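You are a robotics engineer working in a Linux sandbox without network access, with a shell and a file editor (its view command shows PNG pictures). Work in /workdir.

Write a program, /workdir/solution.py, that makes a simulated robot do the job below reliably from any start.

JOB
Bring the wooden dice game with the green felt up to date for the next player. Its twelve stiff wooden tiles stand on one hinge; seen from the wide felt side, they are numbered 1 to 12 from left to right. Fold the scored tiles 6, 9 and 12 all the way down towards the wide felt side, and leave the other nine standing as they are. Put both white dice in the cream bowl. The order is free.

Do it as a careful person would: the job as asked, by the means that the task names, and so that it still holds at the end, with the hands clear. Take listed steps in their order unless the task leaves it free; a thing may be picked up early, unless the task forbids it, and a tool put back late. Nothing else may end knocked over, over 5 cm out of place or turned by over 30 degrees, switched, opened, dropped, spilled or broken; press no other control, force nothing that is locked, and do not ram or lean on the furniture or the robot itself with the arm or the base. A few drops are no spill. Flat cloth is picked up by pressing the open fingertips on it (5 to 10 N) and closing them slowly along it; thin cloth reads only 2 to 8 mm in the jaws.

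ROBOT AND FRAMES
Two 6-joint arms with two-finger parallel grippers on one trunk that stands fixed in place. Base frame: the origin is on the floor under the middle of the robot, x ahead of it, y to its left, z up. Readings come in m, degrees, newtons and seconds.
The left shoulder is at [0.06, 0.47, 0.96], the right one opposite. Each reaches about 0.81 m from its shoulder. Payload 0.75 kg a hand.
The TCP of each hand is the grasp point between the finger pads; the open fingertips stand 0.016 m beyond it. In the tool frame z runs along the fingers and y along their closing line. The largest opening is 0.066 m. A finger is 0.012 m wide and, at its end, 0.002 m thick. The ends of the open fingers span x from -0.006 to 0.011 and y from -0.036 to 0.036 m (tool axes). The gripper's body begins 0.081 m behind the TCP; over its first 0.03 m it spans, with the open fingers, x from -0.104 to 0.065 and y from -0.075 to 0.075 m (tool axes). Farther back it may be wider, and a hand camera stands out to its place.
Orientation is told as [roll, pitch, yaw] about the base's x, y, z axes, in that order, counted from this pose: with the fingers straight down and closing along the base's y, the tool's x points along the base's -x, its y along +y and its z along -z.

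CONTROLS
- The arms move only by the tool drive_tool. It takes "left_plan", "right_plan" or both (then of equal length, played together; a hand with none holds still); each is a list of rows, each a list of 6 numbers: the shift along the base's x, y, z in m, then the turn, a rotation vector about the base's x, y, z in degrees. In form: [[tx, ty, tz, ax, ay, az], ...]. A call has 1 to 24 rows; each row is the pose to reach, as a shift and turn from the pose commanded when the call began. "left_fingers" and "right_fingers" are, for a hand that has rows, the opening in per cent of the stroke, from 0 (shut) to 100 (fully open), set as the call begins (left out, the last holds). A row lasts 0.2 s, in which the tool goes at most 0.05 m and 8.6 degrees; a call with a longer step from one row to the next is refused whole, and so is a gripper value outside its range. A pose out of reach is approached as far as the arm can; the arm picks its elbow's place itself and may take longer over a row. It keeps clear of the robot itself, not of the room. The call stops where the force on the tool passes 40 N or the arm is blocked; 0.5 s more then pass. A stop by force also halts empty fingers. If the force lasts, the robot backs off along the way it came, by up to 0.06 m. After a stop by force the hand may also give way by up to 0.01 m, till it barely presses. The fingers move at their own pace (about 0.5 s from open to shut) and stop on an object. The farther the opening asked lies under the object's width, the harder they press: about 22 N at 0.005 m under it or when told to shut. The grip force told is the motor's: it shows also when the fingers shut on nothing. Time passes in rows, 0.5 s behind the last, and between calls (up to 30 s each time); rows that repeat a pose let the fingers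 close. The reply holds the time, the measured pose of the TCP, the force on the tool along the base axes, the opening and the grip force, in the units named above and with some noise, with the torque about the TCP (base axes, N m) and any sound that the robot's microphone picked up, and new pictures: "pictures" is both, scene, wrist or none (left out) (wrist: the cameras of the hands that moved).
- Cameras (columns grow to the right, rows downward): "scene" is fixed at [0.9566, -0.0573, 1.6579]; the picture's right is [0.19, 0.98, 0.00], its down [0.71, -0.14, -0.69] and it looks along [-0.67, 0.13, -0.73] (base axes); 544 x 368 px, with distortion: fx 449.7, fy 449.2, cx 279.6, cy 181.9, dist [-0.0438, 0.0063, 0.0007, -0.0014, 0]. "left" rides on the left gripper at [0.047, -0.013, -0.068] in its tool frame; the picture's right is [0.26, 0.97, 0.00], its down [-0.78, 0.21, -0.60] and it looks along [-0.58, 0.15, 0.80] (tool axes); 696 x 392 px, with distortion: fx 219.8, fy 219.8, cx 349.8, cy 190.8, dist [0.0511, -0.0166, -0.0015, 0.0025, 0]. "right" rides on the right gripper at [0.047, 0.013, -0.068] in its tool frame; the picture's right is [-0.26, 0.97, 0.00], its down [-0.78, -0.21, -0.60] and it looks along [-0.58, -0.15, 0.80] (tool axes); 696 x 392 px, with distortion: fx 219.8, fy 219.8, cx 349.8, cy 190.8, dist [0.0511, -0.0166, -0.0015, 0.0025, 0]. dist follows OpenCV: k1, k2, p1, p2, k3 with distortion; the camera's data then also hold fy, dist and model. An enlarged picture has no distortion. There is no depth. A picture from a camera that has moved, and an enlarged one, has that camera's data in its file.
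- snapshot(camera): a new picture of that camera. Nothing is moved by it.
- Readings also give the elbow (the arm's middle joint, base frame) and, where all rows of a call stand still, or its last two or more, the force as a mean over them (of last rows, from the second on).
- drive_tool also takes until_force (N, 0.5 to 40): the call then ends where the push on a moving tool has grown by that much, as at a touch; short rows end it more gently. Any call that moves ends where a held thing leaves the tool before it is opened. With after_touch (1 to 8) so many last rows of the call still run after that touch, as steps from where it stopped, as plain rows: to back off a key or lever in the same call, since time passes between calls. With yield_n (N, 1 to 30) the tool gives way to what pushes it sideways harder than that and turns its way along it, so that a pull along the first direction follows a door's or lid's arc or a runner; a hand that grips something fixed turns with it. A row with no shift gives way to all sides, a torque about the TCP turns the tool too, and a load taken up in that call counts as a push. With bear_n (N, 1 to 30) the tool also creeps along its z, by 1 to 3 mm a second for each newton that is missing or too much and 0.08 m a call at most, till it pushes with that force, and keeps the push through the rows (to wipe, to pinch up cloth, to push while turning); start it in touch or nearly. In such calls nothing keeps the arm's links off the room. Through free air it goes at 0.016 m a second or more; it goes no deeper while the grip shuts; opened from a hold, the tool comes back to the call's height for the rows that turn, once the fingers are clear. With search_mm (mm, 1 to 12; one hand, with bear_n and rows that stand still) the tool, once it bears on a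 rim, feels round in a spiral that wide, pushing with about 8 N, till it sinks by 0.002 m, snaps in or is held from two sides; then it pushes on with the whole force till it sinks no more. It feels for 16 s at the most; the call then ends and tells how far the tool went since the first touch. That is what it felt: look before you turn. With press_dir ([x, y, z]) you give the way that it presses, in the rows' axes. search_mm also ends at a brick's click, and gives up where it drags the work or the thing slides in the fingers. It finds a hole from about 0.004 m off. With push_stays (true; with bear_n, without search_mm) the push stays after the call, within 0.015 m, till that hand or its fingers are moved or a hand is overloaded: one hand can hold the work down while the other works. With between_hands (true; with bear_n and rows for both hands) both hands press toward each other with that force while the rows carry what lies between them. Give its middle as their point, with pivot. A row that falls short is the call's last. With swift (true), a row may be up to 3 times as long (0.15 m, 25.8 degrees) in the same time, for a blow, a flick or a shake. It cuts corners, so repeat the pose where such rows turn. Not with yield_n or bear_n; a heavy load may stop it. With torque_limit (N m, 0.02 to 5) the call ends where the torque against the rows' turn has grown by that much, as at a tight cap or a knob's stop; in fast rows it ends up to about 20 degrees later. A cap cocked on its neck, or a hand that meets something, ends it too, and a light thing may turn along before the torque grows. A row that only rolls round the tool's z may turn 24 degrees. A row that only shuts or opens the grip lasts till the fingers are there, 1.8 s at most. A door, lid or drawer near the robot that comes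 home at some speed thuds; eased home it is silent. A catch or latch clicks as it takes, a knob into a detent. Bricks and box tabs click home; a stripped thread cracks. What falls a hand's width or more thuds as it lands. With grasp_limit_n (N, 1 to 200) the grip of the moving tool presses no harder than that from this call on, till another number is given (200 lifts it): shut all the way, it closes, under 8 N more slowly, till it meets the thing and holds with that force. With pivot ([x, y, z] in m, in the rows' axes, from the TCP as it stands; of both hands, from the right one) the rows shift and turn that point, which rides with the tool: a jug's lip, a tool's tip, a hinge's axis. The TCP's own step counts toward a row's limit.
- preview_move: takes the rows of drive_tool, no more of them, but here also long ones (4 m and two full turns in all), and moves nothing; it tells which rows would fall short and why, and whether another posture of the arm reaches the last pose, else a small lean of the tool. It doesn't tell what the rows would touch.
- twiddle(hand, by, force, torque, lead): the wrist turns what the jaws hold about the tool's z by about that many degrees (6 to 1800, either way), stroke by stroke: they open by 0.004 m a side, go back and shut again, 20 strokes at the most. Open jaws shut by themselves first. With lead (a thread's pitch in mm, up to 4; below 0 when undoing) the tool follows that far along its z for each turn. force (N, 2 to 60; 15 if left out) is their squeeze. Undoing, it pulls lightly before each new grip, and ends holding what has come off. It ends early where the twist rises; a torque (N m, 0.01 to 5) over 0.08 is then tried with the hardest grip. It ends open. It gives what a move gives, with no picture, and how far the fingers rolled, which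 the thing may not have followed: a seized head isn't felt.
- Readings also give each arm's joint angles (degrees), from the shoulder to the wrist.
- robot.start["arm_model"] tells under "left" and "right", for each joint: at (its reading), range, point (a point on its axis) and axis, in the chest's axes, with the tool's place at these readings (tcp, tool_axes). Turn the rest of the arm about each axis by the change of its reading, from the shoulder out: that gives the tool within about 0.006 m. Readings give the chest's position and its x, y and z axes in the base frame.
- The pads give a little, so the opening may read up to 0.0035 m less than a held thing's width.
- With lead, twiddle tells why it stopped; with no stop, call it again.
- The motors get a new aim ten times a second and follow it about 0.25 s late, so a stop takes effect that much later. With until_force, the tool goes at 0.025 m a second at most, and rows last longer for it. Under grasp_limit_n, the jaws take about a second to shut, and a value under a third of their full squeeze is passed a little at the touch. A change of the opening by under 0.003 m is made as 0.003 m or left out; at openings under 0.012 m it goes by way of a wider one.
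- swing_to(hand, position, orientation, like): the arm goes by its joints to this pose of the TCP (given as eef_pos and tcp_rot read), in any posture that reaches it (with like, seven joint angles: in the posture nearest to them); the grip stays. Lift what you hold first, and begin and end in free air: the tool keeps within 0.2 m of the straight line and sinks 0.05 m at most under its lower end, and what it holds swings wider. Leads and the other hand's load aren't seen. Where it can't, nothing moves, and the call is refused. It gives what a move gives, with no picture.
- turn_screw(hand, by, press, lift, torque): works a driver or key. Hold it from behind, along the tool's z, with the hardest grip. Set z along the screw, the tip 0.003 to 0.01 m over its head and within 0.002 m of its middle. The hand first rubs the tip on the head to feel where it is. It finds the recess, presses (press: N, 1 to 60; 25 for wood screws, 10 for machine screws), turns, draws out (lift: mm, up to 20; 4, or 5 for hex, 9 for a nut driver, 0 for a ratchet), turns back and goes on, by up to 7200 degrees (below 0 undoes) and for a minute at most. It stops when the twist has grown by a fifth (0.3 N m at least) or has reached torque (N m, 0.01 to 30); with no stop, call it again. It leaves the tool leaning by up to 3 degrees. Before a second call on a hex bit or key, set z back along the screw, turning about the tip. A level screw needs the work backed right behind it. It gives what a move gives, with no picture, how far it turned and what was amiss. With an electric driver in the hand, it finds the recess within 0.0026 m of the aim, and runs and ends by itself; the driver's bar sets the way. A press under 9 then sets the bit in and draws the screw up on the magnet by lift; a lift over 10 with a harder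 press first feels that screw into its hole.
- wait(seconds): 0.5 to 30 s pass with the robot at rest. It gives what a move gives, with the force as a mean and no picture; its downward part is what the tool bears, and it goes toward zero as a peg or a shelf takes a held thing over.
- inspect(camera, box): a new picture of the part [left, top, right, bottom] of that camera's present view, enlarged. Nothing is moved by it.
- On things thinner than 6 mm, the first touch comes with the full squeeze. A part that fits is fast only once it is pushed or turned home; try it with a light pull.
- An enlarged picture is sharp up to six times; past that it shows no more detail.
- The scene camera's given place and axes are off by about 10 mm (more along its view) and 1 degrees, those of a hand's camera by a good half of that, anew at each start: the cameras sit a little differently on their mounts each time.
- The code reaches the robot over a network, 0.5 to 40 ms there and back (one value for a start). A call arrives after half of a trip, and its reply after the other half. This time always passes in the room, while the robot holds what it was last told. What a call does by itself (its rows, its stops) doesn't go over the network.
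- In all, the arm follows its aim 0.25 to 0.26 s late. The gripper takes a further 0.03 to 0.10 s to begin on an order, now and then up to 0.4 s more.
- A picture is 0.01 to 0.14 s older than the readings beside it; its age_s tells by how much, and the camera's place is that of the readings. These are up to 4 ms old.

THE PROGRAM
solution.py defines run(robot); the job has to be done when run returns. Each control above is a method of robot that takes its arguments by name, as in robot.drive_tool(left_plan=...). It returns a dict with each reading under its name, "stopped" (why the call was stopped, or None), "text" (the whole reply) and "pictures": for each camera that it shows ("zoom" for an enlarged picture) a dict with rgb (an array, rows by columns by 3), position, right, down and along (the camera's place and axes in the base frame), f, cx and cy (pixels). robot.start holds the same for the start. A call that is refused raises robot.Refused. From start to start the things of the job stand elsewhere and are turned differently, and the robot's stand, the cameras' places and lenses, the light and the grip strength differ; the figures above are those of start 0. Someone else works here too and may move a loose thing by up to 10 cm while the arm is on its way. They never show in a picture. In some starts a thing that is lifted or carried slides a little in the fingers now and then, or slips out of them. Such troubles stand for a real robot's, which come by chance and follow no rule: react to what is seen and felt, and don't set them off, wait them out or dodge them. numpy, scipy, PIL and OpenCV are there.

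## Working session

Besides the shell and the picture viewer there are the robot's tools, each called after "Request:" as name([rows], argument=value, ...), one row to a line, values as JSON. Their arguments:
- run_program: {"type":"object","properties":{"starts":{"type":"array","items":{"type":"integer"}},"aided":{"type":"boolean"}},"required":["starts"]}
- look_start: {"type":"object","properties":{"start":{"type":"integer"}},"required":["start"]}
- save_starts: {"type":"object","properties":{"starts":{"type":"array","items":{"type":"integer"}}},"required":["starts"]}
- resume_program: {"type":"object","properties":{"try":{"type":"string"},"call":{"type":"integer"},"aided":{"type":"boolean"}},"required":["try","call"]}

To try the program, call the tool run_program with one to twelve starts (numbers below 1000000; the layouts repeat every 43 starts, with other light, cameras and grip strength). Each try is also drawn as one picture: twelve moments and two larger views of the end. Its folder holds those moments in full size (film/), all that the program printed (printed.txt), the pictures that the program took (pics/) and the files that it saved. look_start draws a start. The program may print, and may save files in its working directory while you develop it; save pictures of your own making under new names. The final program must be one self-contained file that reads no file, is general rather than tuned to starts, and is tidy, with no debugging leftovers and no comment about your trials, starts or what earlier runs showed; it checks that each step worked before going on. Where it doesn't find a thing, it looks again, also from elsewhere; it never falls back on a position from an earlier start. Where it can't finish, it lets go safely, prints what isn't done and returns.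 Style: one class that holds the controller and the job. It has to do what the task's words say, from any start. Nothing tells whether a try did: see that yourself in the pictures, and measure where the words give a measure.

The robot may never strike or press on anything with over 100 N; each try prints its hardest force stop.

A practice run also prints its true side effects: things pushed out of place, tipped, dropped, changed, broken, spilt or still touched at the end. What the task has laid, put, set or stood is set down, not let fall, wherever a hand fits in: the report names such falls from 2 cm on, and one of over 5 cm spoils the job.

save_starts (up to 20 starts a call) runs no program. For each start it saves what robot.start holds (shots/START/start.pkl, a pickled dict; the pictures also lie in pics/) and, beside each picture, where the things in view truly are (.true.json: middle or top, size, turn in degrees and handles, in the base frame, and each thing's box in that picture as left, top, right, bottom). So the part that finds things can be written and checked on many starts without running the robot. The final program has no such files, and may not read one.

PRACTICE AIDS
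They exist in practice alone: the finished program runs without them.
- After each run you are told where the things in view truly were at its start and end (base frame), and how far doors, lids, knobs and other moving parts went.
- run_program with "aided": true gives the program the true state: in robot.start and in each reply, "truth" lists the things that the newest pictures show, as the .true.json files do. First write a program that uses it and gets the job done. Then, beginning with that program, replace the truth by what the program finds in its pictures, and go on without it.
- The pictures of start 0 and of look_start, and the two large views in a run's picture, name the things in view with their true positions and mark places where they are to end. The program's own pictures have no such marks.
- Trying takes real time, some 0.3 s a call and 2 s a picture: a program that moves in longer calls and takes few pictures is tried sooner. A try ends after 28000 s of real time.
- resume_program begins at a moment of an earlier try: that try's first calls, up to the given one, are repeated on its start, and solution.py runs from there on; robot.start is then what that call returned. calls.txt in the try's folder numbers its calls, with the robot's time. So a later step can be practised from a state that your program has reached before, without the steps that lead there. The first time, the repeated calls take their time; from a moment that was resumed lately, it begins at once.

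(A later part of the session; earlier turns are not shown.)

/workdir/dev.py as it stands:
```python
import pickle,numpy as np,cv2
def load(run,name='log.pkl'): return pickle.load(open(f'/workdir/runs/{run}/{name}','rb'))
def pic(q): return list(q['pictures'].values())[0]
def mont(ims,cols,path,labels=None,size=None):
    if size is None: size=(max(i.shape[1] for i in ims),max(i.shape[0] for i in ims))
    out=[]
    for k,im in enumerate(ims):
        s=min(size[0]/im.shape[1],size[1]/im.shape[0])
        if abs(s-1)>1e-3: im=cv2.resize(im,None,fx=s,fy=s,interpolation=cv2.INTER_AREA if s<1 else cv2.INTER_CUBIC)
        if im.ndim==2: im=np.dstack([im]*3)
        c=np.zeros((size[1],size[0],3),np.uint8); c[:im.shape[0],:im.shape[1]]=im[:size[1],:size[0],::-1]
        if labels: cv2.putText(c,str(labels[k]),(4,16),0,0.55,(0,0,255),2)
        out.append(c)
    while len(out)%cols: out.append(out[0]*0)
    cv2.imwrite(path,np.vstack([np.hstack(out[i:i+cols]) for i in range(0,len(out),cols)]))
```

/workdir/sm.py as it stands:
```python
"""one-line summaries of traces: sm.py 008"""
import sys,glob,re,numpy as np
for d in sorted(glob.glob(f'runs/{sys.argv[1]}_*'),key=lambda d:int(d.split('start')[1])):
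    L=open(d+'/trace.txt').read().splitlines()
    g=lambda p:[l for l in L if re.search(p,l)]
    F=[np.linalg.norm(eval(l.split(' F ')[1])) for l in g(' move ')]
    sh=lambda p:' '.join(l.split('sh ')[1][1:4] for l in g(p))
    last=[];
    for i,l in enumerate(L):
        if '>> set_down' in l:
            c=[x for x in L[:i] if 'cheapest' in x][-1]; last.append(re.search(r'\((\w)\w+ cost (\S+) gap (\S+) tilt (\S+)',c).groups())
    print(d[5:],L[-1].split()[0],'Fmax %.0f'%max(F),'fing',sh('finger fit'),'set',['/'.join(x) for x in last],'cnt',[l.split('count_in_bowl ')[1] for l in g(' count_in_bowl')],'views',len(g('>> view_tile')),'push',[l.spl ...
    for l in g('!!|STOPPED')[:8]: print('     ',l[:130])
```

Request:
run_program(starts=[4,5,7,8,9,12,13,14])

```text
start 4: the program ran to its end; ended at 197 s after 173 calls; force stops 0; side effects: none; picture: runs/017_start4/film.png
truly, at the start (base frame, m): number twelve tile middle [0.394, -0.04, 0.967], turned to -0.0 degrees (shut 0.0, open 120.0); number nine tile middle [0.394, -0.118, 0.967], turned to -0.0 degrees (shut 0.0, open 120.0); number six tile middle [0.394, -0.196, 0.967], turned to -0.0 degrees (shut 0.0, open 120.0); dice middle [0.321, 0.045, 0.928], turned 99.0 degrees; bowl middle [0.498, 0.167, 0.951], turned 147.0 degrees; dice middle [0.401, 0.328, 0.928], turned 68.0 degrees; number eight tile middle [0.394, -0.144, 0.967], turned to -0.0 degrees (shut 0.0, open 120.0); number ten tile middle [0.394, -0.092, 0.967], turned to -0.0 degrees (shut 0.0, open 120.0); number seven tile middle [0.394, -0.17, 0.967], turned to -0.0 degrees (shut 0.0, open 120.0); number eleven tile middle [0.394, -0.066, 0.967], turned to -0.0 degrees (shut 0.0, open 120.0); number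 five tile middle [0.394, -0.222, 0.967], turned to -0.0 degrees (shut 0.0, open 120.0); number four tile middle [0.394, -0.248, 0.967], turned to -0.0 degrees (shut 0.0, open 120.0); number three tile middle [0.394, -0.274, 0.967], turned to -0.0 degrees (shut 0.0, open 120.0); number two tile middle [0.394, -0.3, 0.967], turned to -0.0 degrees (shut 0.0, open 120.0); number one tile middle [0.394, -0.326, 0.967], turned to -0.0 degrees (shut 0.0, open 120.0); dice game middle [0.471, -0.183, 0.937], turned 90.0 degrees
truly, at the end (base frame, m): number twelve tile middle [0.421, -0.04, 0.944], turned to 120.0 degrees (shut 0.0, open 120.0); number nine tile middle [0.421, -0.118, 0.944], turned to 120.0 degrees (shut 0.0, open 120.0); number six tile middle [0.421, -0.196, 0.944], turned to 120.0 degrees (shut 0.0, open 120.0); dice middle [0.493, 0.169, 0.935], turned 171.0 degrees; bowl middle [0.498, 0.167, 0.951], turned 147.0 degrees; dice middle [0.515, 0.157, 0.935], turned 65.0 degrees; number one tile middle [0.394, -0.326, 0.967], turned to -0.0 degrees (shut 0.0, open 120.0); number two tile middle [0.394, -0.3, 0.967], turned to -0.0 degrees (shut 0.0, open 120.0); number three tile middle [0.394, -0.274, 0.967], turned to -0.0 degrees (shut 0.0, open 120.0); number four tile middle [0.394, -0.248, 0.967], turned to -0.0 degrees (shut 0.0, open 120.0); number five tile middle [0.394, -0.222, 0.967], turned to -0.0 degrees (shut 0.0, open 120.0); number seven tile middle [0.394, -0.17, 0.967], turned to -0.0 degrees (shut 0.0, open 120.0); number eight tile middle [0.394, -0.144, 0.967], turned to -0.0 degrees (shut 0.0, open 120.0); dice game middle [0.471, -0.183, 0.937], turned 90.0 degrees; number ten tile middle [0.394, -0.092, 0.967], turned to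 -0.0 degrees (shut 0.0, open 120.0); mug middle [0.661, -0.636, 0.968], turned -120.0 degrees
truly, parts that move: number twelve tile turns from 0 (shut) to 120 (open) degrees: -0 at the start, -0 to 120 on the way, 120 at the end; number nine tile turns from 0 (shut) to 120 (open) degrees: -0 at the start, -0 to 120 on the way, 120 at the end; number six tile turns from 0 (shut) to 120 (open) degrees: -0 at the start, -0 to 120 on the way, 120 at the end; number eight tile turns from 0 (shut) to 120 (open) degrees: -0 at the start, -0 to -0 on the way, -0 at the end; number ten tile turns from 0 (shut) to 120 (open) degrees: -0 at the start, -0 to -0 on the way, -0 at the end; number seven tile turns from 0 (shut) to 120 (open) degrees: -0 at the start, -0 to -0 on the way, -0 at the end; number eleven tile turns from 0 (shut) to 120 (open) degrees: -0 at the start, -0 to -0 on the way, -0 at the end; number five tile turns from 0 (shut) to 120 (open) degrees: -0 at the start, -0 to -0 on the way, -0 at the end
Done.

start 5: the program ran to its end; ended at 189 s after 173 calls; force stops 0; side effects: none; picture: runs/017_start5/film.png
truly, at the start (base frame, m): number twelve tile middle [0.473, -0.117, 0.967], turned to -0.0 degrees (shut 0.0, open 120.0); number nine tile middle [0.473, -0.195, 0.967], turned to -0.0 degrees (shut 0.0, open 120.0); number six tile middle [0.473, -0.273, 0.967], turned to -0.0 degrees (shut 0.0, open 120.0); dice middle [0.429, 0.042, 0.928], turned 168.0 degrees; bowl middle [0.583, 0.172, 0.951], turned -152.0 degrees; dice middle [0.374, 0.167, 0.928], turned 46.0 degrees; number ten tile middle [0.473, -0.169, 0.967], turned to -0.0 degrees (shut 0.0, open 120.0); number eight tile middle [0.473, -0.221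, 0.967], turned to -0.0 degrees (shut 0.0, open 120.0); number eleven tile middle [0.473, -0.143, 0.967], turned to -0.0 degrees (shut 0.0, open 120.0); number seven tile middle [0.473, -0.247, 0.967], turned to -0.0 degrees (shut 0.0, open 120.0); number five tile middle [0.473, -0.299, 0.967], turned to -0.0 degrees (shut 0.0, open 120.0); number four tile middle [0.473, -0.325, 0.967], turned to -0.0 degrees (shut 0.0, open 120.0); number three tile middle [0.473, -0.351, 0.967], turned to -0.0 degrees (shut 0.0, open 120.0); number two tile middle [0.473, -0.377, 0.967], turned to -0.0 degrees (shut 0.0, open 120.0); number one tile middle [0.473, -0.403, 0.967], turned to -0.0 degrees (shut 0.0, open 120.0); dice game middle [0.55, -0.26, 0.937], turned 90.0 degrees
truly, at the end (base frame, m): number twelve tile middle [0.5, -0.117, 0.944], turned to 120.0 degrees (shut 0.0, open 120.0); number nine tile middle [0.5, -0.195, 0.944], turned to 120.0 degrees (shut 0.0, open 120.0); number six tile middle [0.5, -0.273, 0.944], turned to 120.0 degrees (shut 0.0, open 120.0); dice middle [0.637, 0.103, 0.935], turned 154.0 degrees; bowl middle [0.63, 0.113, 0.951], turned -152.0 degrees; dice middle [0.645, 0.125, 0.935], turned 37.0 degrees; number one tile middle [0.473, -0.403, 0.967], turned to -0.0 degrees (shut 0.0, open 120.0); number two tile middle [0.473, -0.377, 0.967], turned to -0.0 degrees (shut 0.0, open 120.0); number three tile middle [0.473, -0.351, 0.967], turned to -0.0 degrees (shut 0.0, open 120.0); number four tile middle [0.473, -0.325, 0.967], turned to -0.0 degrees (shut 0.0, open 120.0); number five tile middle [0.473, -0.299, 0.967], turned to -0.0 degrees (shut 0.0, open 120.0); number seven tile middle [0.473, -0.247, 0.967], turned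 to -0.0 degrees (shut 0.0, open 120.0); number eight tile middle [0.473, -0.221, 0.967], turned to -0.0 degrees (shut 0.0, open 120.0); number ten tile middle [0.473, -0.169, 0.967], turned to -0.0 degrees (shut 0.0, open 120.0); dice game middle [0.55, -0.26, 0.937], turned 90.0 degrees; number eleven tile middle [0.473, -0.143, 0.967], turned to -0.0 degrees (shut 0.0, open 120.0)
truly, parts that move: number twelve tile turns from 0 (shut) to 120 (open) degrees: -0 at the start, -0 to 120 on the way, 120 at the end; number nine tile turns from 0 (shut) to 120 (open) degrees: -0 at the start, -0 to 120 on the way, 120 at the end; number six tile turns from 0 (shut) to 120 (open) degrees: -0 at the start, -0 to 120 on the way, 120 at the end; number ten tile turns from 0 (shut) to 120 (open) degrees: -0 at the start, -0 to -0 on the way, -0 at the end; number eight tile turns from 0 (shut) to 120 (open) degrees: -0 at the start, -0 to -0 on the way, -0 at the end; number eleven tile turns from 0 (shut) to 120 (open) degrees: -0 at the start, -0 to -0 on the way, -0 at the end; number seven tile turns from 0 (shut) to 120 (open) degrees: -0 at the start, -0 to -0 on the way, -0 at the end; number five tile turns from 0 (shut) to 120 (open) degrees: -0 at the start, -0 to -0 on the way, -0 at the end
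Done.

start 7: the program ran to its end; ended at 488 s after 415 calls; force stops 0; side effects: none; picture: runs/017_start7/film.png
truly, at the start (base frame, m): number twelve tile middle [0.34, -0.04, 0.967], turned to -0.0 degrees (shut 0.0, open 120.0); number nine tile middle [0.34, -0.118, 0.967], turned to -0.0 degrees (shut 0.0, open 120.0); number six tile middle [0.34, -0.196, 0.967], turned to -0.0 degrees (shut 0.0, open 120.0); dice middle [0.311, 0.106, 0.928], turned 94.0 degrees; bowl middle [0.437, 0.097, 0.951], turned -58.0 degrees; dice middle [0.298, 0.289, 0.928], turned -142.0 degrees; number seven tile middle [0.34, -0.17, 0.967], turned to -0.0 degrees (shut 0.0, open 120.0); number five tile middle [0.34, -0.222, 0.967], turned to -0.0 degrees (shut 0.0, open 120.0); number eight tile middle [0.34, -0.144, 0.967], turned to -0.0 degrees (shut 0.0, open 120.0); number four tile middle [0.34, -0.248, 0.967], turned to -0.0 degrees (shut 0.0, open 120.0); number three tile middle [0.34, -0.274, 0.967], turned to -0.0 degrees (shut 0.0, open 120.0); number ten tile middle [0.34, -0.092, 0.967], turned to -0.0 degrees (shut 0.0, open 120.0); number two tile middle [0.34, -0.3, 0.967], turned to -0.0 degrees (shut 0.0, open 120.0); number eleven tile middle [0.34, -0.066, 0.967], turned to -0.0 degrees (shut 0.0, open 120.0); number one tile middle [0.34, -0.326, 0.967], turned to -0.0 degrees (shut 0.0, open 120.0); dice game middle [0.417, -0.183, 0.937], turned 90.0 degrees
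truly, at the end (base frame, m): number twelve tile middle [0.34, -0.04, 0.967], turned to -0.0 degrees (shut 0.0, open 120.0); number nine tile middle [0.34, -0.118, 0.967], turned to -0.0 degrees (shut 0.0, open 120.0); number six tile middle [0.34, -0.196, 0.967], turned to -0.0 degrees (shut 0.0, open 120.0); dice middle [0.454, 0.079, 0.935], turned 136.0 degrees; bowl middle [0.437, 0.097, 0.951], turned -58.0 degrees; dice middle [0.432, 0.104, 0.935], turned -138.0 degrees; number one tile middle [0.34, -0.326, 0.967], turned to -0.0 degrees (shut 0.0, open 120.0); number two tile middle [0.34, -0.3, 0.967], turned to -0.0 degrees (shut 0.0, open 120.0); number three tile middle [0.34, -0.274, 0.967], turned to -0.0 degrees (shut 0.0, open 120.0); number four tile middle [0.34, -0.248, 0.967], turned to -0.0 degrees (shut 0.0, open 120.0); number five tile middle [0.34, -0.222, 0.967], turned to -0.0 degrees (shut 0.0, open 120.0); number seven tile middle [0.34, -0.17, 0.967], turned to -0.0 degrees (shut 0.0, open 120.0); number eight tile middle [0.34, -0.144, 0.967], turned to -0.0 degrees (shut 0.0, open 120.0); dice game middle [0.417, -0.183, 0.937], turned 90.0 degrees; number ten tile middle [0.34, -0.092, 0.967], turned to -0.0 degrees (shut 0.0, open 120.0); spoon middle [0.639, -0.29, 0.923], turned 98.0 degrees
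truly, parts that move: number twelve tile turns from 0 (shut) to 120 (open) degrees: -0 at the start, -0 to -0 on the way, -0 at the end; number nine tile turns from 0 (shut) to 120 (open) degrees: -0 at the start, -0 to -0 on the way, -0 at the end; number six tile turns from 0 (shut) to 120 (open) degrees: -0 at the start, -0 to -0 on the way, -0 at the end; number seven tile turns from 0 (shut) to 120 (open) degrees: -0 at the start, -0 to -0 on the way, -0 at the end; number five tile turns from 0 (shut) to 120 (open) degrees: -0 at the start, -0 to -0 on the way, -0 at the end; number eight tile turns from 0 (shut) to 120 (open) degrees: -0 at the start, -0 to -0 on the way, -0 at the end; number four tile turns from 0 (shut) to 120 (open) degrees: -0 at the start, -0 to -0 on the way, -0 at the end; number three tile turns from 0 (shut) to 120 (open) degrees: -0 at the start, -0 to -0 on the way, -0 at the end
Trouble: the game was not where it had been seen
Trouble: the game was not where it had been seen
Trouble: the game was not where it had been seen
Trouble: the game was not where it had been seen
Trouble: the game was not where it had been seen
Trouble: the game was not where it had been seen
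Trouble: the game was not where it had been seen
Trouble: the game was not where it had been seen
Trouble: the game was not where it had been seen
Trouble: the game was not where it had been seen
Trouble: the game was not where it had been seen
Trouble: the game was not where it had been seen
Trouble: the game was not where it had been seen
Trouble: the game was not where it had been seen
Trouble: the game was not where it had been seen
Trouble: the game was not where it had been seen
Trouble: the game was not where it had been seen
Trouble: the game was not where it had been seen
Trouble: the game was not where it had been seen
Trouble: the game was not where it had been seen
Trouble: the game was not where it had been seen
Trouble: the game was not where it had been seen
Trouble: the game was not where it had been seen
Trouble: the game was not where it had been seen
Trouble: the game was not where it had been seen
Trouble: the game was not where it had been seen
Not done: tile 12 is not as it should be; tile 9 is not as it should be; tile 6 is not as it should be

start 8: the program ran to its end; ended at 186 s after 177 calls; force stops 0; side effects: none; picture: runs/017_start8/film.png
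truly, at the start (base frame, m): number twelve tile middle [0.38, -0.09, 0.967], turned to -0.0 degrees (shut 0.0, open 120.0); number nine tile middle [0.38, -0.168, 0.967], turned to -0.0 degrees (shut 0.0, open 120.0); number six tile middle [0.38, -0.246, 0.967], turned to -0.0 degrees (shut 0.0, open 120.0); dice middle [0.304, 0.068, 0.928], turned 5.0 degrees; bowl middle [0.45, 0.053, 0.951], turned -113.0 degrees; dice middle [0.419, 0.232, 0.928], turned 100.0 degrees; number seven tile middle [0.38, -0.22, 0.967], turned to -0.0 degrees (shut 0.0, open 120.0); number eight tile middle [0.38, -0.194, 0.967], turned to -0.0 degrees (shut 0.0, open 120.0); number five tile middle [0.38, -0.272, 0.967], turned to -0.0 degrees (shut 0.0, open 120.0); number ten tile middle [0.38, -0.142, 0.967], turned to -0.0 degrees (shut 0.0, open 120.0); number four tile middle [0.38, -0.298, 0.967], turned to -0.0 degrees (shut 0.0, open 120.0); number eleven tile middle [0.38, -0.116, 0.967], turned to -0.0 degrees (shut 0.0, open 120.0); number three tile middle [0.38, -0.324, 0.967], turned to -0.0 degrees (shut 0.0, open 120.0); number two tile middle [0.38, -0.35, 0.967], turned to -0.0 degrees (shut 0.0, open 120.0); number one tile middle [0.38, -0.376, 0.967], turned to -0.0 degrees (shut 0.0, open 120.0); dice game middle [0.457, -0.233, 0.937], turned 90.0 degrees
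truly, at the end (base frame, m): number twelve tile middle [0.407, -0.09, 0.944], turned to 120.0 degrees (shut 0.0, open 120.0); number nine tile middle [0.407, -0.168, 0.944], turned to 120.0 degrees (shut 0.0, open 120.0); number six tile middle [0.407, -0.246, 0.944], turned to 120.0 degrees (shut 0.0, open 120.0); dice middle [0.456, 0.055, 0.935], turned 1.0 degrees; bowl middle [0.45, 0.053, 0.951], turned -113.0 degrees; dice middle [0.433, 0.069, 0.935], turned 143.0 degrees; number one tile middle [0.38, -0.376, 0.967], turned to -0.0 degrees (shut 0.0, open 120.0); number two tile middle [0.38, -0.35, 0.967], turned to -0.0 degrees (shut 0.0, open 120.0); number three tile middle [0.38, -0.324, 0.967], turned to -0.0 degrees (shut 0.0, open 120.0); number four tile middle [0.38, -0.298, 0.967], turned to -0.0 degrees (shut 0.0, open 120.0); number five tile middle [0.38, -0.272, 0.967], turned to -0.0 degrees (shut 0.0, open 120.0); number seven tile middle [0.38, -0.22, 0.967], turned to -0.0 degrees (shut 0.0, open 120.0); number eight tile middle [0.38, -0.194, 0.967], turned to -0.0 degrees (shut 0.0, open 120.0); dice game middle [0.457, -0.233, 0.937], turned 90.0 degrees; number ten tile middle [0.38, -0.142, 0.967], turned to -0.0 degrees (shut 0.0, open 120.0); number eleven tile middle [0.38, -0.116, 0.967], turned to -0.0 degrees (shut 0.0, open 120.0)
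truly, parts that move: number twelve tile turns from 0 (shut) to 120 (open) degrees: -0 at the start, -0 to 120 on the way, 120 at the end; number nine tile turns from 0 (shut) to 120 (open) degrees: -0 at the start, -0 to 120 on the way, 120 at the end; number six tile turns from 0 (shut) to 120 (open) degrees: -0 at the start, -0 to 120 on the way, 120 at the end; number seven tile turns from 0 (shut) to 120 (open) degrees: -0 at the start, -0 to -0 on the way, -0 at the end; number eight tile turns from 0 (shut) to 120 (open) degrees: -0 at the start, -0 to -0 on the way, -0 at the end; number five tile turns from 0 (shut) to 120 (open) degrees: -0 at the start, -0 to -0 on the way, -0 at the end; number ten tile turns from 0 (shut) to 120 (open) degrees: -0 at the start, -0 to -0 on the way, -0 at the end; number four tile turns from 0 (shut) to 120 (open) degrees: -0 at the start, -0 to -0 on the way, -0 at the end
Done.

start 9: the program ran to its end; ended at 189 s after 172 calls; force stops 0; side effects: none; picture: runs/017_start9/film.png
truly, at the start (base frame, m): number twelve tile middle [0.47, -0.14, 0.967], turned to -0.0 degrees (shut 0.0, open 120.0); number nine tile middle [0.47, -0.218, 0.967], turned to -0.0 degrees (shut 0.0, open 120.0); number six tile middle [0.47, -0.296, 0.967], turned to -0.0 degrees (shut 0.0, open 120.0); dice middle [0.318, -0.039, 0.928], turned 155.0 degrees; bowl middle [0.566, 0.069, 0.951], turned -108.0 degrees; dice middle [0.34, 0.228, 0.928], turned 6.0 degrees; number seven tile middle [0.47, -0.27, 0.967], turned to -0.0 degrees (shut 0.0, open 120.0); number five tile middle [0.47, -0.322, 0.967], turned to -0.0 degrees (shut 0.0, open 120.0); number eight tile middle [0.47, -0.244, 0.967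], turned to -0.0 degrees (shut 0.0, open 120.0); number four tile middle [0.47, -0.348, 0.967], turned to -0.0 degrees (shut 0.0, open 120.0); number three tile middle [0.47, -0.374, 0.967], turned to -0.0 degrees (shut 0.0, open 120.0); number ten tile middle [0.47, -0.192, 0.967], turned to -0.0 degrees (shut 0.0, open 120.0); number two tile middle [0.47, -0.4, 0.967], turned to -0.0 degrees (shut 0.0, open 120.0); number eleven tile middle [0.47, -0.166, 0.967], turned to -0.0 degrees (shut 0.0, open 120.0); number one tile middle [0.47, -0.426, 0.967], turned to -0.0 degrees (shut 0.0, open 120.0); dice game middle [0.547, -0.283, 0.937], turned 90.0 degrees
truly, at the end (base frame, m): number twelve tile middle [0.497, -0.14, 0.944], turned to 120.0 degrees (shut 0.0, open 120.0); number nine tile middle [0.497, -0.218, 0.944], turned to 120.0 degrees (shut 0.0, open 120.0); number six tile middle [0.497, -0.296, 0.944], turned to 120.0 degrees (shut 0.0, open 120.0); dice middle [0.575, 0.063, 0.935], turned 158.0 degrees; bowl middle [0.566, 0.07, 0.951], turned -107.0 degrees; dice middle [0.552, 0.08, 0.935], turned 66.0 degrees; number one tile middle [0.47, -0.426, 0.967], turned to -0.0 degrees (shut 0.0, open 120.0); number two tile middle [0.47, -0.4, 0.967], turned to -0.0 degrees (shut 0.0, open 120.0); number three tile middle [0.47, -0.374, 0.967], turned to -0.0 degrees (shut 0.0, open 120.0); number four tile middle [0.47, -0.348, 0.967], turned to -0.0 degrees (shut 0.0, open 120.0); number five tile middle [0.47, -0.322, 0.967], turned to -0.0 degrees (shut 0.0, open 120.0); number seven tile middle [0.47, -0.27, 0.967], turned to -0.0 degrees (shut 0.0, open 120.0); number eight tile middle [0.47, -0.244, 0.967], turned to -0.0 degrees (shut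 0.0, open 120.0); number ten tile middle [0.47, -0.192, 0.967], turned to -0.0 degrees (shut 0.0, open 120.0); dice game middle [0.547, -0.283, 0.937], turned 90.0 degrees; number eleven tile middle [0.47, -0.166, 0.967], turned to -0.0 degrees (shut 0.0, open 120.0)
truly, parts that move: number twelve tile turns from 0 (shut) to 120 (open) degrees: -0 at the start, -0 to 120 on the way, 120 at the end; number nine tile turns from 0 (shut) to 120 (open) degrees: -0 at the start, -0 to 120 on the way, 120 at the end; number six tile turns from 0 (shut) to 120 (open) degrees: -0 at the start, -0 to 120 on the way, 120 at the end; number seven tile turns from 0 (shut) to 120 (open) degrees: -0 at the start, -0 to -0 on the way, -0 at the end; number five tile turns from 0 (shut) to 120 (open) degrees: -0 at the start, -0 to -0 on the way, -0 at the end; number eight tile turns from 0 (shut) to 120 (open) degrees: -0 at the start, -0 to -0 on the way, -0 at the end; number four tile turns from 0 (shut) to 120 (open) degrees: -0 at the start, -0 to -0 on the way, -0 at the end; number three tile turns from 0 (shut) to 120 (open) degrees: -0 at the start, -0 to -0 on the way, -0 at the end
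Done.

start 12: the program ran to its end; ended at 229 s after 199 calls; force stops 0; side effects: none; picture: runs/017_start12/film.png
truly, at the start (base frame, m): number twelve tile middle [0.473, -0.241, 0.967], turned to -0.0 degrees (shut 0.0, open 120.0); number nine tile middle [0.473, -0.319, 0.967], turned to -0.0 degrees (shut 0.0, open 120.0); number six tile middle [0.473, -0.397, 0.967], turned to -0.0 degrees (shut 0.0, open 120.0); dice middle [0.341, -0.159, 0.928], turned 42.0 degrees; bowl middle [0.542, 0.055, 0.951], turned -174.0 degrees; dice middle [0.377, -0.123, 0.928], turned -151.0 degrees; number ten tile middle [0.473, -0.293, 0.967], turned to -0.0 degrees (shut 0.0, open 120.0); number eleven tile middle [0.473, -0.267, 0.967], turned to -0.0 degrees (shut 0.0, open 120.0); number eight tile middle [0.473, -0.345, 0.967], turned to -0.0 degrees (shut 0.0, open 120.0); number seven tile middle [0.473, -0.371, 0.967], turned to -0.0 degrees (shut 0.0, open 120.0); number five tile middle [0.473, -0.423, 0.967], turned to -0.0 degrees (shut 0.0, open 120.0); number four tile middle [0.473, -0.449, 0.967], turned to -0.0 degrees (shut 0.0, open 120.0); number three tile middle [0.473, -0.475, 0.967], turned to -0.0 degrees (shut 0.0, open 120.0); number two tile middle [0.473, -0.501, 0.967], turned to -0.0 degrees (shut 0.0, open 120.0); number one tile middle [0.473, -0.527, 0.967], turned to -0.0 degrees (shut 0.0, open 120.0); dice game middle [0.55, -0.384, 0.937], turned 90.0 degrees
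truly, at the end (base frame, m): number twelve tile middle [0.5, -0.241, 0.944], turned to 120.0 degrees (shut 0.0, open 120.0); number nine tile middle [0.5, -0.319, 0.944], turned to 120.0 degrees (shut 0.0, open 120.0); number six tile middle [0.5, -0.397, 0.944], turned to 120.0 degrees (shut 0.0, open 120.0); dice middle [0.529, 0.065, 0.935], turned 40.0 degrees; bowl middle [0.542, 0.055, 0.951], turned -174.0 degrees; dice middle [0.55, 0.058, 0.935], turned -132.0 degrees; number three tile middle [0.473, -0.475, 0.967], turned to -0.0 degrees (shut 0.0, open 120.0); number four tile middle [0.473, -0.449, 0.967], turned to -0.0 degrees (shut 0.0, open 120.0); number two tile middle [0.473, -0.501, 0.967], turned to -0.0 degrees (shut 0.0, open 120.0); number five tile middle [0.473, -0.423, 0.967], turned to -0.0 degrees (shut 0.0, open 120.0); number one tile middle [0.473, -0.527, 0.967], turned to -0.0 degrees (shut 0.0, open 120.0); number seven tile middle [0.473, -0.371, 0.967], turned to -0.0 degrees (shut 0.0, open 120.0); number eight tile middle [0.473, -0.345, 0.967], turned to -0.0 degrees (shut 0.0, open 120.0); number ten tile middle [0.473, -0.293, 0.967], turned to -0.0 degrees (shut 0.0, open 120.0); number eleven tile middle [0.473, -0.267, 0.967], turned to -0.0 degrees (shut 0.0, open 120.0); dice game middle [0.55, -0.384, 0.937], turned 90.0 degrees
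truly, parts that move: number twelve tile turns from 0 (shut) to 120 (open) degrees: -0 at the start, -0 to 120 on the way, 120 at the end; number nine tile turns from 0 (shut) to 120 (open) degrees: -0 at the start, -0 to 120 on the way, 120 at the end; number six tile turns from 0 (shut) to 120 (open) degrees: -0 at the start, -0 to 120 on the way, 120 at the end; number ten tile turns from 0 (shut) to 120 (open) degrees: -0 at the start, -0 to -0 on the way, -0 at the end; number eleven tile turns from 0 (shut) to 120 (open) degrees: -0 at the start, -0 to -0 on the way, -0 at the end; number eight tile turns from 0 (shut) to 120 (open) degrees: -0 at the start, -0 to -0 on the way, -0 at the end; number seven tile turns from 0 (shut) to 120 (open) degrees: -0 at the start, -0 to -0 on the way, -0 at the end; number five tile turns from 0 (shut) to 120 (open) degrees: -0 at the start, -0 to -0 on the way, -0 at the end
Done.

start 13: the program ran to its end; ended at 297 s after 271 calls; force stops 0; side effects: none; picture: runs/017_start13/film.png
truly, at the start (base frame, m): number twelve tile middle [0.423, -0.214, 0.967], turned to -0.0 degrees (shut 0.0, open 120.0); number nine tile middle [0.423, -0.292, 0.967], turned to -0.0 degrees (shut 0.0, open 120.0); number six tile middle [0.423, -0.37, 0.967], turned to -0.0 degrees (shut 0.0, open 120.0); dice middle [0.291, -0.245, 0.928], turned -63.0 degrees; bowl middle [0.574, 0.03, 0.951], turned -97.0 degrees; dice middle [0.291, 0.135, 0.928], turned 21.0 degrees; number seven tile middle [0.423, -0.344, 0.967], turned to -0.0 degrees (shut 0.0, open 120.0); number five tile middle [0.423, -0.396, 0.967], turned to -0.0 degrees (shut 0.0, open 120.0); number eight tile middle [0.423, -0.318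, 0.967], turned to -0.0 degrees (shut 0.0, open 120.0); number four tile middle [0.423, -0.422, 0.967], turned to -0.0 degrees (shut 0.0, open 120.0); number three tile middle [0.423, -0.448, 0.967], turned to -0.0 degrees (shut 0.0, open 120.0); number ten tile middle [0.423, -0.266, 0.967], turned to -0.0 degrees (shut 0.0, open 120.0); number two tile middle [0.423, -0.474, 0.967], turned to -0.0 degrees (shut 0.0, open 120.0); number eleven tile middle [0.423, -0.24, 0.967], turned to -0.0 degrees (shut 0.0, open 120.0); number one tile middle [0.423, -0.5, 0.967], turned to -0.0 degrees (shut 0.0, open 120.0); dice game middle [0.5, -0.357, 0.937], turned 90.0 degrees
truly, at the end (base frame, m): number twelve tile middle [0.45, -0.214, 0.944], turned to 120.0 degrees (shut 0.0, open 120.0); number nine tile middle [0.45, -0.292, 0.944], turned to 120.0 degrees (shut 0.0, open 120.0); number six tile middle [0.45, -0.37, 0.944], turned to 120.0 degrees (shut 0.0, open 120.0); dice middle [0.564, 0.033, 0.935], turned -168.0 degrees; bowl middle [0.57, 0.03, 0.951], turned -100.0 degrees; dice middle [0.579, 0.02, 0.935], turned 50.0 degrees; number two tile middle [0.423, -0.474, 0.967], turned to -0.0 degrees (shut 0.0, open 120.0); number three tile middle [0.423, -0.448, 0.967], turned to -0.0 degrees (shut 0.0, open 120.0); number one tile middle [0.423, -0.5, 0.967], turned to -0.0 degrees (shut 0.0, open 120.0); number four tile middle [0.423, -0.422, 0.967], turned to -0.0 degrees (shut 0.0, open 120.0); number five tile middle [0.423, -0.396, 0.967], turned to -0.0 degrees (shut 0.0, open 120.0); number seven tile middle [0.423, -0.344, 0.967], turned to -0.0 degrees (shut 0.0, open 120.0); number eight tile middle [0.423, -0.318, 0.967], turned to -0.0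 degrees (shut 0.0, open 120.0); number ten tile middle [0.423, -0.266, 0.967], turned to -0.0 degrees (shut 0.0, open 120.0); number eleven tile middle [0.423, -0.24, 0.967], turned to -0.0 degrees (shut 0.0, open 120.0); dice game middle [0.5, -0.357, 0.937], turned 90.0 degrees
truly, parts that move: number twelve tile turns from 0 (shut) to 120 (open) degrees: -0 at the start, -0 to 120 on the way, 120 at the end; number nine tile turns from 0 (shut) to 120 (open) degrees: -0 at the start, -0 to 120 on the way, 120 at the end; number six tile turns from 0 (shut) to 120 (open) degrees: -0 at the start, -0 to 120 on the way, 120 at the end; number seven tile turns from 0 (shut) to 120 (open) degrees: -0 at the start, -0 to -0 on the way, -0 at the end; number five tile turns from 0 (shut) to 120 (open) degrees: -0 at the start, -0 to -0 on the way, -0 at the end; number eight tile turns from 0 (shut) to 120 (open) degrees: -0 at the start, -0 to -0 on the way, -0 at the end; number four tile turns from 0 (shut) to 120 (open) degrees: -0 at the start, -0 to -0 on the way, -0 at the end; number three tile turns from 0 (shut) to 120 (open) degrees: -0 at the start, -0 to -0 on the way, -0 at the end
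Trouble: the die is not where it was seen
Done.

start 14: the program ran to its end; ended at 187 s after 173 calls; force stops 0; side effects: none; picture: runs/017_start14/film.png
truly, at the start (base frame, m): number twelve tile middle [0.473, -0.065, 0.967], turned to -0.0 degrees (shut 0.0, open 120.0); number nine tile middle [0.473, -0.143, 0.967], turned to -0.0 degrees (shut 0.0, open 120.0); number six tile middle [0.473, -0.221, 0.967], turned to -0.0 degrees (shut 0.0, open 120.0); dice middle [0.378, -0.092, 0.928], turned 91.0 degrees; bowl middle [0.566, 0.182, 0.951], turned 128.0 degrees; dice middle [0.358, 0.073, 0.928], turned 132.0 degrees; number seven tile middle [0.473, -0.195, 0.967], turned to -0.0 degrees (shut 0.0, open 120.0); number eight tile middle [0.473, -0.169, 0.967], turned to -0.0 degrees (shut 0.0, open 120.0); number five tile middle [0.473, -0.247, 0.967], turned to -0.0 degrees (shut 0.0, open 120.0); number four tile middle [0.473, -0.273, 0.967], turned to -0.0 degrees (shut 0.0, open 120.0); number ten tile middle [0.473, -0.117, 0.967], turned to -0.0 degrees (shut 0.0, open 120.0); number three tile middle [0.473, -0.299, 0.967], turned to -0.0 degrees (shut 0.0, open 120.0); number eleven tile middle [0.473, -0.091, 0.967], turned to -0.0 degrees (shut 0.0, open 120.0); number two tile middle [0.473, -0.325, 0.967], turned to -0.0 degrees (shut 0.0, open 120.0); number one tile middle [0.473, -0.351, 0.967], turned to -0.0 degrees (shut 0.0, open 120.0); dice game middle [0.55, -0.208, 0.937], turned 90.0 degrees
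truly, at the end (base frame, m): number twelve tile middle [0.5, -0.065, 0.944], turned to 120.0 degrees (shut 0.0, open 120.0); number nine tile middle [0.5, -0.143, 0.944], turned to 120.0 degrees (shut 0.0, open 120.0); number six tile middle [0.5, -0.221, 0.944], turned to 120.0 degrees (shut 0.0, open 120.0); dice middle [0.59, 0.169, 0.938], turned 151.0 degrees; bowl middle [0.566, 0.182, 0.951], turned 128.0 degrees; dice middle [0.56, 0.184, 0.935], turned 152.0 degrees; number one tile middle [0.473, -0.351, 0.967], turned to -0.0 degrees (shut 0.0, open 120.0); number two tile middle [0.473, -0.325, 0.967], turned to -0.0 degrees (shut 0.0, open 120.0); number three tile middle [0.473, -0.299, 0.967], turned to -0.0 degrees (shut 0.0, open 120.0); number four tile middle [0.473, -0.273, 0.967], turned to -0.0 degrees (shut 0.0, open 120.0); number five tile middle [0.473, -0.247, 0.967], turned to -0.0 degrees (shut 0.0, open 120.0); number seven tile middle [0.473, -0.195, 0.967], turned to -0.0 degrees (shut 0.0, open 120.0); number eight tile middle [0.473, -0.169, 0.967], turned to -0.0 degrees (shut 0.0, open 120.0); dice game middle [0.55, -0.208, 0.937], turned 90.0 degrees; number ten tile middle [0.473, -0.117, 0.967], turned to -0.0 degrees (shut 0.0, open 120.0)
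truly, parts that move: number twelve tile turns from 0 (shut) to 120 (open) degrees: -0 at the start, -0 to 120 on the way, 120 at the end; number nine tile turns from 0 (shut) to 120 (open) degrees: -0 at the start, -0 to 120 on the way, 120 at the end; number six tile turns from 0 (shut) to 120 (open) degrees: -0 at the start, -0 to 120 on the way, 120 at the end; number seven tile turns from 0 (shut) to 120 (open) degrees: -0 at the start, -0 to -0 on the way, -0 at the end; number eight tile turns from 0 (shut) to 120 (open) degrees: -0 at the start, -0 to -0 on the way, -0 at the end; number five tile turns from 0 (shut) to 120 (open) degrees: -0 at the start, -0 to -0 on the way, -0 at the end; number four tile turns from 0 (shut) to 120 (open) degrees: -0 at the start, -0 to -0 on the way, -0 at the end; number ten tile turns from 0 (shut) to 120 (open) degrees: -0 at the start, -0 to -0 on the way, -0 at the end
Done.
```

```bash
cd /workdir && python3 sm.py 017 | cut -c1-260 | grep -v '!!' ; grep -n "view_tile\|push_tile\|find_game\|fit_game\|game_o\|read_tiles" runs/017_start7/trace.txt | head -60 | cut -c1-200
```

```text
017_start4 173/46 Fmax 35 fing .00 .88 set ['l/0.5/14.6/6', 'l/1.7/7.8/12'] cnt ['1 -> 1', '2 -> 2'] views 5 push ['12', '9', '6'] failfit b0 g0 d1 reads 6
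017_start5 173/46 Fmax 35 fing .00 .82 .00 set ['l/6.5/6.7/33', 'l/9.0/5.8/30'] cnt ['1 -> 1', '2 -> 2'] views 5 push ['12', '9', '6'] failfit b0 g0 d2 reads 5
017_start7 415/112 Fmax 31 fing .99 .93 set ['l/0.4/14.6/6', 'l/1.5/9.9/12'] cnt ['1 -> 1', '2 -> 2'] views 2 push ['12', '12', '12', '12', '12', '12', '12', '12', '12', '12', '12', '12', '12', '12', '12', '12', '12', '12', '12', '12', '12', '12', '12', '12', 
017_start8 177/50 Fmax 34 fing .00 .88 set ['l/0.9/11.1/12', 'l/3.6/7.0/9'] cnt ['1 -> 1', '2 -> 2'] views 5 push ['12', '9', '6'] failfit b0 g0 d3 reads 5
017_start9 172/45 Fmax 33 fing .00 .91 set ['l/3.9/6.4/27', 'l/5.9/7.7/21'] cnt ['1 -> 1', '2 -> 2'] views 6 push ['12', '9', '6'] failfit b0 g0 d1 reads 6
017_start12 199/55 Fmax 33 fing .00 .93 set ['l/3.3/8.2/24', 'r/22.9/17.9/8', 'l/5.7/7.7/21'] cnt ['1 -> 1', '2 -> 2'] views 5 push ['12', '9', '6'] failfit b1 g0 d4 reads 6
017_start13 271/91 Fmax 35 fing .00 .00 set ['l/6.4/6.7/33', 'r/18.3/16.1/16', 'l/9.7/3.8/27'] cnt ['1 -> 1', '2 -> 2'] views 5 push ['12', '9', '6'] failfit b0 g0 d31 reads 6
017_start14 173/45 Fmax 32 fing .00 .94 set ['l/0.9/9.1/15', 'l/4.3/9.9/21'] cnt ['1 -> 1', '2 -> 2'] views 5 push ['12', '9', '6'] failfit b0 g0 d2 reads 5
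5:4/2 >> find_game
9:8/4     game_o fit([0.4145, -0.1891, 0.92] yaw -5 skew [-0.3, -0.8, 0.0] n 240 sh 0.98)
10:8/4     game_o fit([0.4178, -0.1901, 0.9225] yaw -5 skew [0.0, 0.2, 0.0] n 310 sh 0.98)
11:8/4     game_o fit([0.4078, -0.1966, 0.9212] yaw 175 skew [1.3, -3.0, -0.0] n 107 sh 0.71)
12:8/4     game_o fit([0.4212, -0.1932, 0.9254] yaw 175 skew [0.3, 1.0, 0.0] n 175 sh 0.64)
13:8/4     game_o fit([0.4077, -0.1915, 0.9202] yaw 175 skew [0.2, -3.1, -0.0] n 106 sh 0.70)
14:8/4     game_o fit([0.4212, -0.1951, 0.9255] yaw 175 skew [1.0, 1.0, 0.0] n 177 sh 0.65)
15:8/4     game_o fit([0.4078, -0.1998, 0.9219] yaw 175 skew [2.0, -3.0, -0.0] n 107 sh 0.71)
16:8/4     game_o fit([0.4161, -0.2146, 0.9318] yaw 176 skew [4.8, -0.2, 0.0] n 187 sh 0.71)
17:8/4 fit_game True [0.415, -0.1892, 0.9211] -4.961 bias [0.2, 0.6, 0.0]
167:95/32 >> view_tile 12
174:100/33     game_o fit([0.4069, -0.1868, 0.9196] yaw -5 skew [0.0, -0.0, -0.0] n 320 sh 1.00)
175:100/33     game_o fit([0.4071, -0.1873, 0.9207] yaw -5 skew [0.2, 0.2, 0.0] n 391 sh 1.00)
176:100/33 fit_game True [0.407, -0.1873, 0.9207] -4.941 bias [0.0, 0.4, -0.0]
177:100/33 read_tiles {7:0 8:0 9:0 10:0 11:0 12:0}
178:100/33 >> view_tile 6
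181:103/34     game_o fit([0.4199, -0.1905, 0.9209] yaw -5 skew [-0.1, 0.0, -0.0] n 235 sh 1.00)
182:103/34     game_o fit([0.4198, -0.1908, 0.9209] yaw -5 skew [0.0, 0.0, 0.0] n 307 sh 1.00)
183:103/34 fit_game True [0.4198, -0.1907, 0.9209] -4.919 bias [0.0, 0.4, -0.0]
184:103/34 read_tiles {1:0 2:0 3:0 4:0 5:0 6:0 7:0 8:0 9:0}
185:103/34 >> push_tile 12
200:108/35     game_o fit([0.4277, -0.1889, 0.921] yaw -5 skew [0.1, 0.2, 0.0] n 50 sh 0.27)
201:108/35     game_o fit([0.4293, -0.1869, 0.9158] yaw -5 skew [-0.9, 0.3, -0.0] n 54 sh 0.22)
202:108/35     game_o fit([0.426, -0.189, 0.9215] yaw -5 skew [0.2, 0.2, 0.0] n 51 sh 0.27)
203:108/35     game_o fit([0.4311, -0.1869, 0.9156] yaw -5 skew [-1.0, 0.2, 0.0] n 54 sh 0.25)
204:108/35     game_o fit([0.4374, -0.1897, 0.9208] yaw -5 skew [0.1, 0.1, 0.0] n 107 sh 0.74)
205:108/35     game_o fit([0.4381, -0.1884, 0.9177] yaw -5 skew [-0.6, 0.3, -0.0] n 111 sh 0.52)
206:108/35 fit_game False [0.4198, -0.1907, 0.9209] -4.919 bias [0.0, 0.4, -0.0]
207:108/35 >> find_game
212:115/37     game_o fit([0.4225, -0.1873, 0.9208] yaw -5 skew [0.0, -0.2, -0.0] n 222 sh 0.92)
213:115/37     game_o fit([0.4244, -0.1872, 0.9218] yaw -5 skew [-0.0, 0.3, -0.0] n 274 sh 0.89)
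214:115/37     game_o fit([0.4623, -0.2054, 0.9164] yaw 176 skew [3.3, 1.9, -0.0] n 139 sh 0.83)
215:115/37     game_o fit([0.4523, -0.2093, 0.9106] yaw 176 skew [3.2, -1.0, -0.0] n 134 sh 0.64)
216:115/37     game_o fit([0.4619, -0.2026, 0.9173] yaw 175 skew [2.7, 1.8, -0.0] n 135 sh 0.80)
217:115/37     game_o fit([0.4527, -0.2084, 0.9111] yaw 176 skew [3.2, -1.0, 0.0] n 129 sh 0.61)
218:115/37     game_o fit([0.4625, -0.2079, 0.9156] yaw 176 skew [3.9, 2.0, 0.0] n 145 sh 0.86)
219:115/37     game_o fit([0.4521, -0.2079, 0.9108] yaw 176 skew [2.8, -1.1, 0.0] n 133 sh 0.63)
220:115/37 fit_game True [0.4235, -0.1873, 0.9215] -5.043 bias [0.0, 0.4, -0.0]
221:115/37 !! push_tile RuntimeError('the game was not where it had been seen')
222:115/37 >> push_tile 12
237:120/38     game_o fit([0.4235, -0.1879, 0.9211] yaw -5 skew [0.1, 0.1, 0.0] n 49 sh 0.33)
238:120/38     game_o fit([0.4334, -0.1866, 0.9157] yaw -5 skew [-0.9, 0.2, 0.0] n 51 sh 0.23)
239:120/38     game_o fit([0.4234, -0.1882, 0.9216] yaw -5 skew [0.2, 0.1, 0.0] n 47 sh 0.31)
240:120/38     game_o fit([0.4323, -0.1859, 0.9146] yaw -5 skew [-1.2, 0.2, 0.0] n 51 sh 0.23)
241:120/38     game_o fit([0.437, -0.1891, 0.9209] yaw -5 skew [0.1, 0.0, 0.0] n 108 sh 0.74)
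242:120/38     game_o fit([0.4376, -0.1878, 0.9176] yaw -5 skew [-0.6, 0.1, -0.0] n 111 sh 0.51)
243:120/38 fit_game False [0.4235, -0.1873, 0.9215] -5.043 bias [0.0, 0.4, -0.0]
244:120/38 >> find_game
248:127/40     game_o fit([0.4217, -0.1874, 0.9204] yaw -5 skew [-0.0, -0.4, 0.0] n 247 sh 0.97)
249:127/40     game_o fit([0.4235, -0.1875, 0.9215] yaw -5 skew [-0.0, 0.1, -0.0] n 316 sh 0.97)
250:127/40     game_o fit([0.4623, -0.2051, 0.9171] yaw 176 skew [3.2, 2.0, -0.0] n 141 sh 0.84)
251:127/40     game_o fit([0.4518, -0.2089, 0.911] yaw 176 skew [3.1, -1.1, 0.0] n 129 sh 0.61)
252:127/40     game_o fit([0.462, -0.2025, 0.9178] yaw 175 skew [2.6, 1.9, -0.0] n 134 sh 0.80)
253:127/40     game_o fit([0.452, -0.2089, 0.9111] yaw 176 skew [3.2, -1.1, 0.0] n 128 sh 0.61)
254:127/40     game_o fit([0.4626, -0.2077, 0.9163] yaw 176 skew [3.7, 2.1, 0.0] n 145 sh 0.87)
255:127/40     game_o fit([0.4516, -0.2075, 0.9112] yaw 176 skew [2.7, -1.1, 0.0] n 126 sh 0.60)
256:127/40 fit_game True [0.422, -0.1875, 0.921] -5.074 bias [0.0, 0.6, -0.0]
257:127/40 !! push_tile RuntimeError('the game was not where it had been seen')
258:127/40 >> push_tile 12
273:132/41     game_o fit([0.425, -0.1883, 0.9208] yaw -5 skew [0.1, 0.3, 0.0] n 49 sh 0.26)
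```

```bash
cd /workdir && cat og.py rv.py pv.py; ls runs/017_start7 | head
```

```text
"""og.py run:i ... overlay of the job's believed game (red) and the true one (blue)"""
import sys,rv,cv2,numpy as np
from core import *
from dev import mont
from plans import job
ims=[];lab=[]
for a in sys.argv[1:]:
    run,i=a.split(':'); j,v=rv.view(run,int(i)); im=v.rgb.copy(); im[v.hidden]=im[v.hidden]*.6+np.array([0,60,60])
    g=job(int(run.split('start')[1])%43).game
    for gm,col in ((j.game,(255,0,0)),(g,(0,0,255))):
        if gm is None: continue
        for grp in game_outline(j.angles,True)(v,gm.origin,gm.rot):
            for p in project(v,grp[0]).round().astype(int): cv2.circle(im,tuple(p),1,col,-1)
    ims.append(im); lab.append(a[4:]); print(a,{n:x for n,x in j.angles.items() if x},np.degrees(turn_of(v.bias)).round(1))
mont(ims,2,'v1.png',lab,(696,392))
import pickle,cv2,numpy as np,core,functools
from pv import pics
class R: pass
@functools.lru_cache(8)
def views(run): return pickle.load(open(f'runs/{run}/views.pkl','rb')),pics(run),pickle.load(open(f'runs/{run}/log.pkl','rb'))[0]
def view(run,i):
    import copy
    V,fs,st=views(run); v=copy.deepcopy(V[i-1]); r=R(); r.start=st; j=core.DiceGameJob(r); vars(j).update(v['job']); j.state=v['state']
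    return j,j.make_view(v['camera'],dict(v['picture'],rgb=cv2.imread(fs[i-1])[...,::-1].copy()))
"""pv.py cols run:i,j,k [run:...]  -> v1.png of the program's pictures (numbers as in trace)"""
import glob,cv2,sys,os
from dev import *
def pics(run): return sorted((f for f in glob.glob(f'runs/{run}/pics/*.png') if not os.path.basename(f).startswith('000_')),key=lambda f:int(os.path.basename(f).split('_')[0]))
if __name__=='__main__':
    ims=[];lab=[]
    for a in sys.argv[2:]:
        run,ix=a.split(':'); fs=pics(run)
        for i in ix.split(','): ims.append(cv2.imread(fs[int(i)-1])[...,::-1]); lab.append(run[4:]+':'+i)
    c=int(sys.argv[1]); w=min(696,1500//c); mont(ims,c,'v1.png',lab,(w,w*392//696))
calls.txt
film
film.png
log.pkl
pics
printed.txt
solution.py
trace.txt
views.pkl
```

```bash
cd /workdir && ./py og.py 017_start7:35 017_start7:38 017_start7:33 017_start7:34; sed -n 185,200p runs/017_start7/trace.txt | cut -c1-200
```

```text
017_start7:35 {} [ 0.   0.4 -0. ]
017_start7:38 {} [ 0.   0.4 -0. ]
017_start7:33 {} [0.2 0.6 0. ]
017_start7:34 {} [ 0.   0.4 -0. ]
103/34 >> push_tile 12
103/34 cheapest plan(left cost 3.7 gap 10.2 tilt 24 head -3 end [0.3919, -0.0488, 0.9709])
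103/34 cheapest plan(left cost 1.9 gap 11.8 tilt 24 head -3 end [0.3921, -0.0468, 0.9709])
103/34 cheapest plan(left cost 1.4 gap 13.1 tilt 22 head -3 end [0.3923, -0.0448, 0.9709])
103/34 cheapest plan(left cost 1.6 gap 14.9 tilt 22 head -3 end [0.3924, -0.0428, 0.9709])
103/34 cheapest plan(left cost 2.3 gap 15.2 tilt 22 head -3 end [0.3926, -0.0408, 0.9709])
103/34 cheapest plan(right cost 7.2 gap 6.8 tilt 2 head -5 end [0.3919, -0.0488, 0.9709])
103/34 cheapest plan(right cost 3.7 gap 8.0 tilt 2 head -5 end [0.3921, -0.0468, 0.9709])
103/34 cheapest plan(right cost 1.8 gap 9.3 tilt 4 head -5 end [0.3923, -0.0448, 0.9709])
103/34 cheapest plan(right cost 1.1 gap 10.3 tilt 4 head -5 end [0.3924, -0.0428, 0.9709])
103/34 cheapest plan(right cost 1.3 gap 11.8 tilt 4 head -5 end [0.3926, -0.0408, 0.9709])
105/34       steer r [4.0, 19.0, 5.0] miss [0.8, -0.1, -0.2]
105/34 move right [0.3524, -0.0413, 1.0439] err [0.8, -0.1, -0.2] el 39 F [-14.0, -22.0, -12.0]
106/34 grip right 0 0
106/34 move right [0.3526, -0.0394, 1.0439] err [0.9, -0.6, 0.0] el 38 F [-3.0, -6.0, -0.0]
108/35     game_o fit([0.4277, -0.1889, 0.921] yaw -5 skew [0.1, 0.2, 0.0] n 50 sh 0.27)
```

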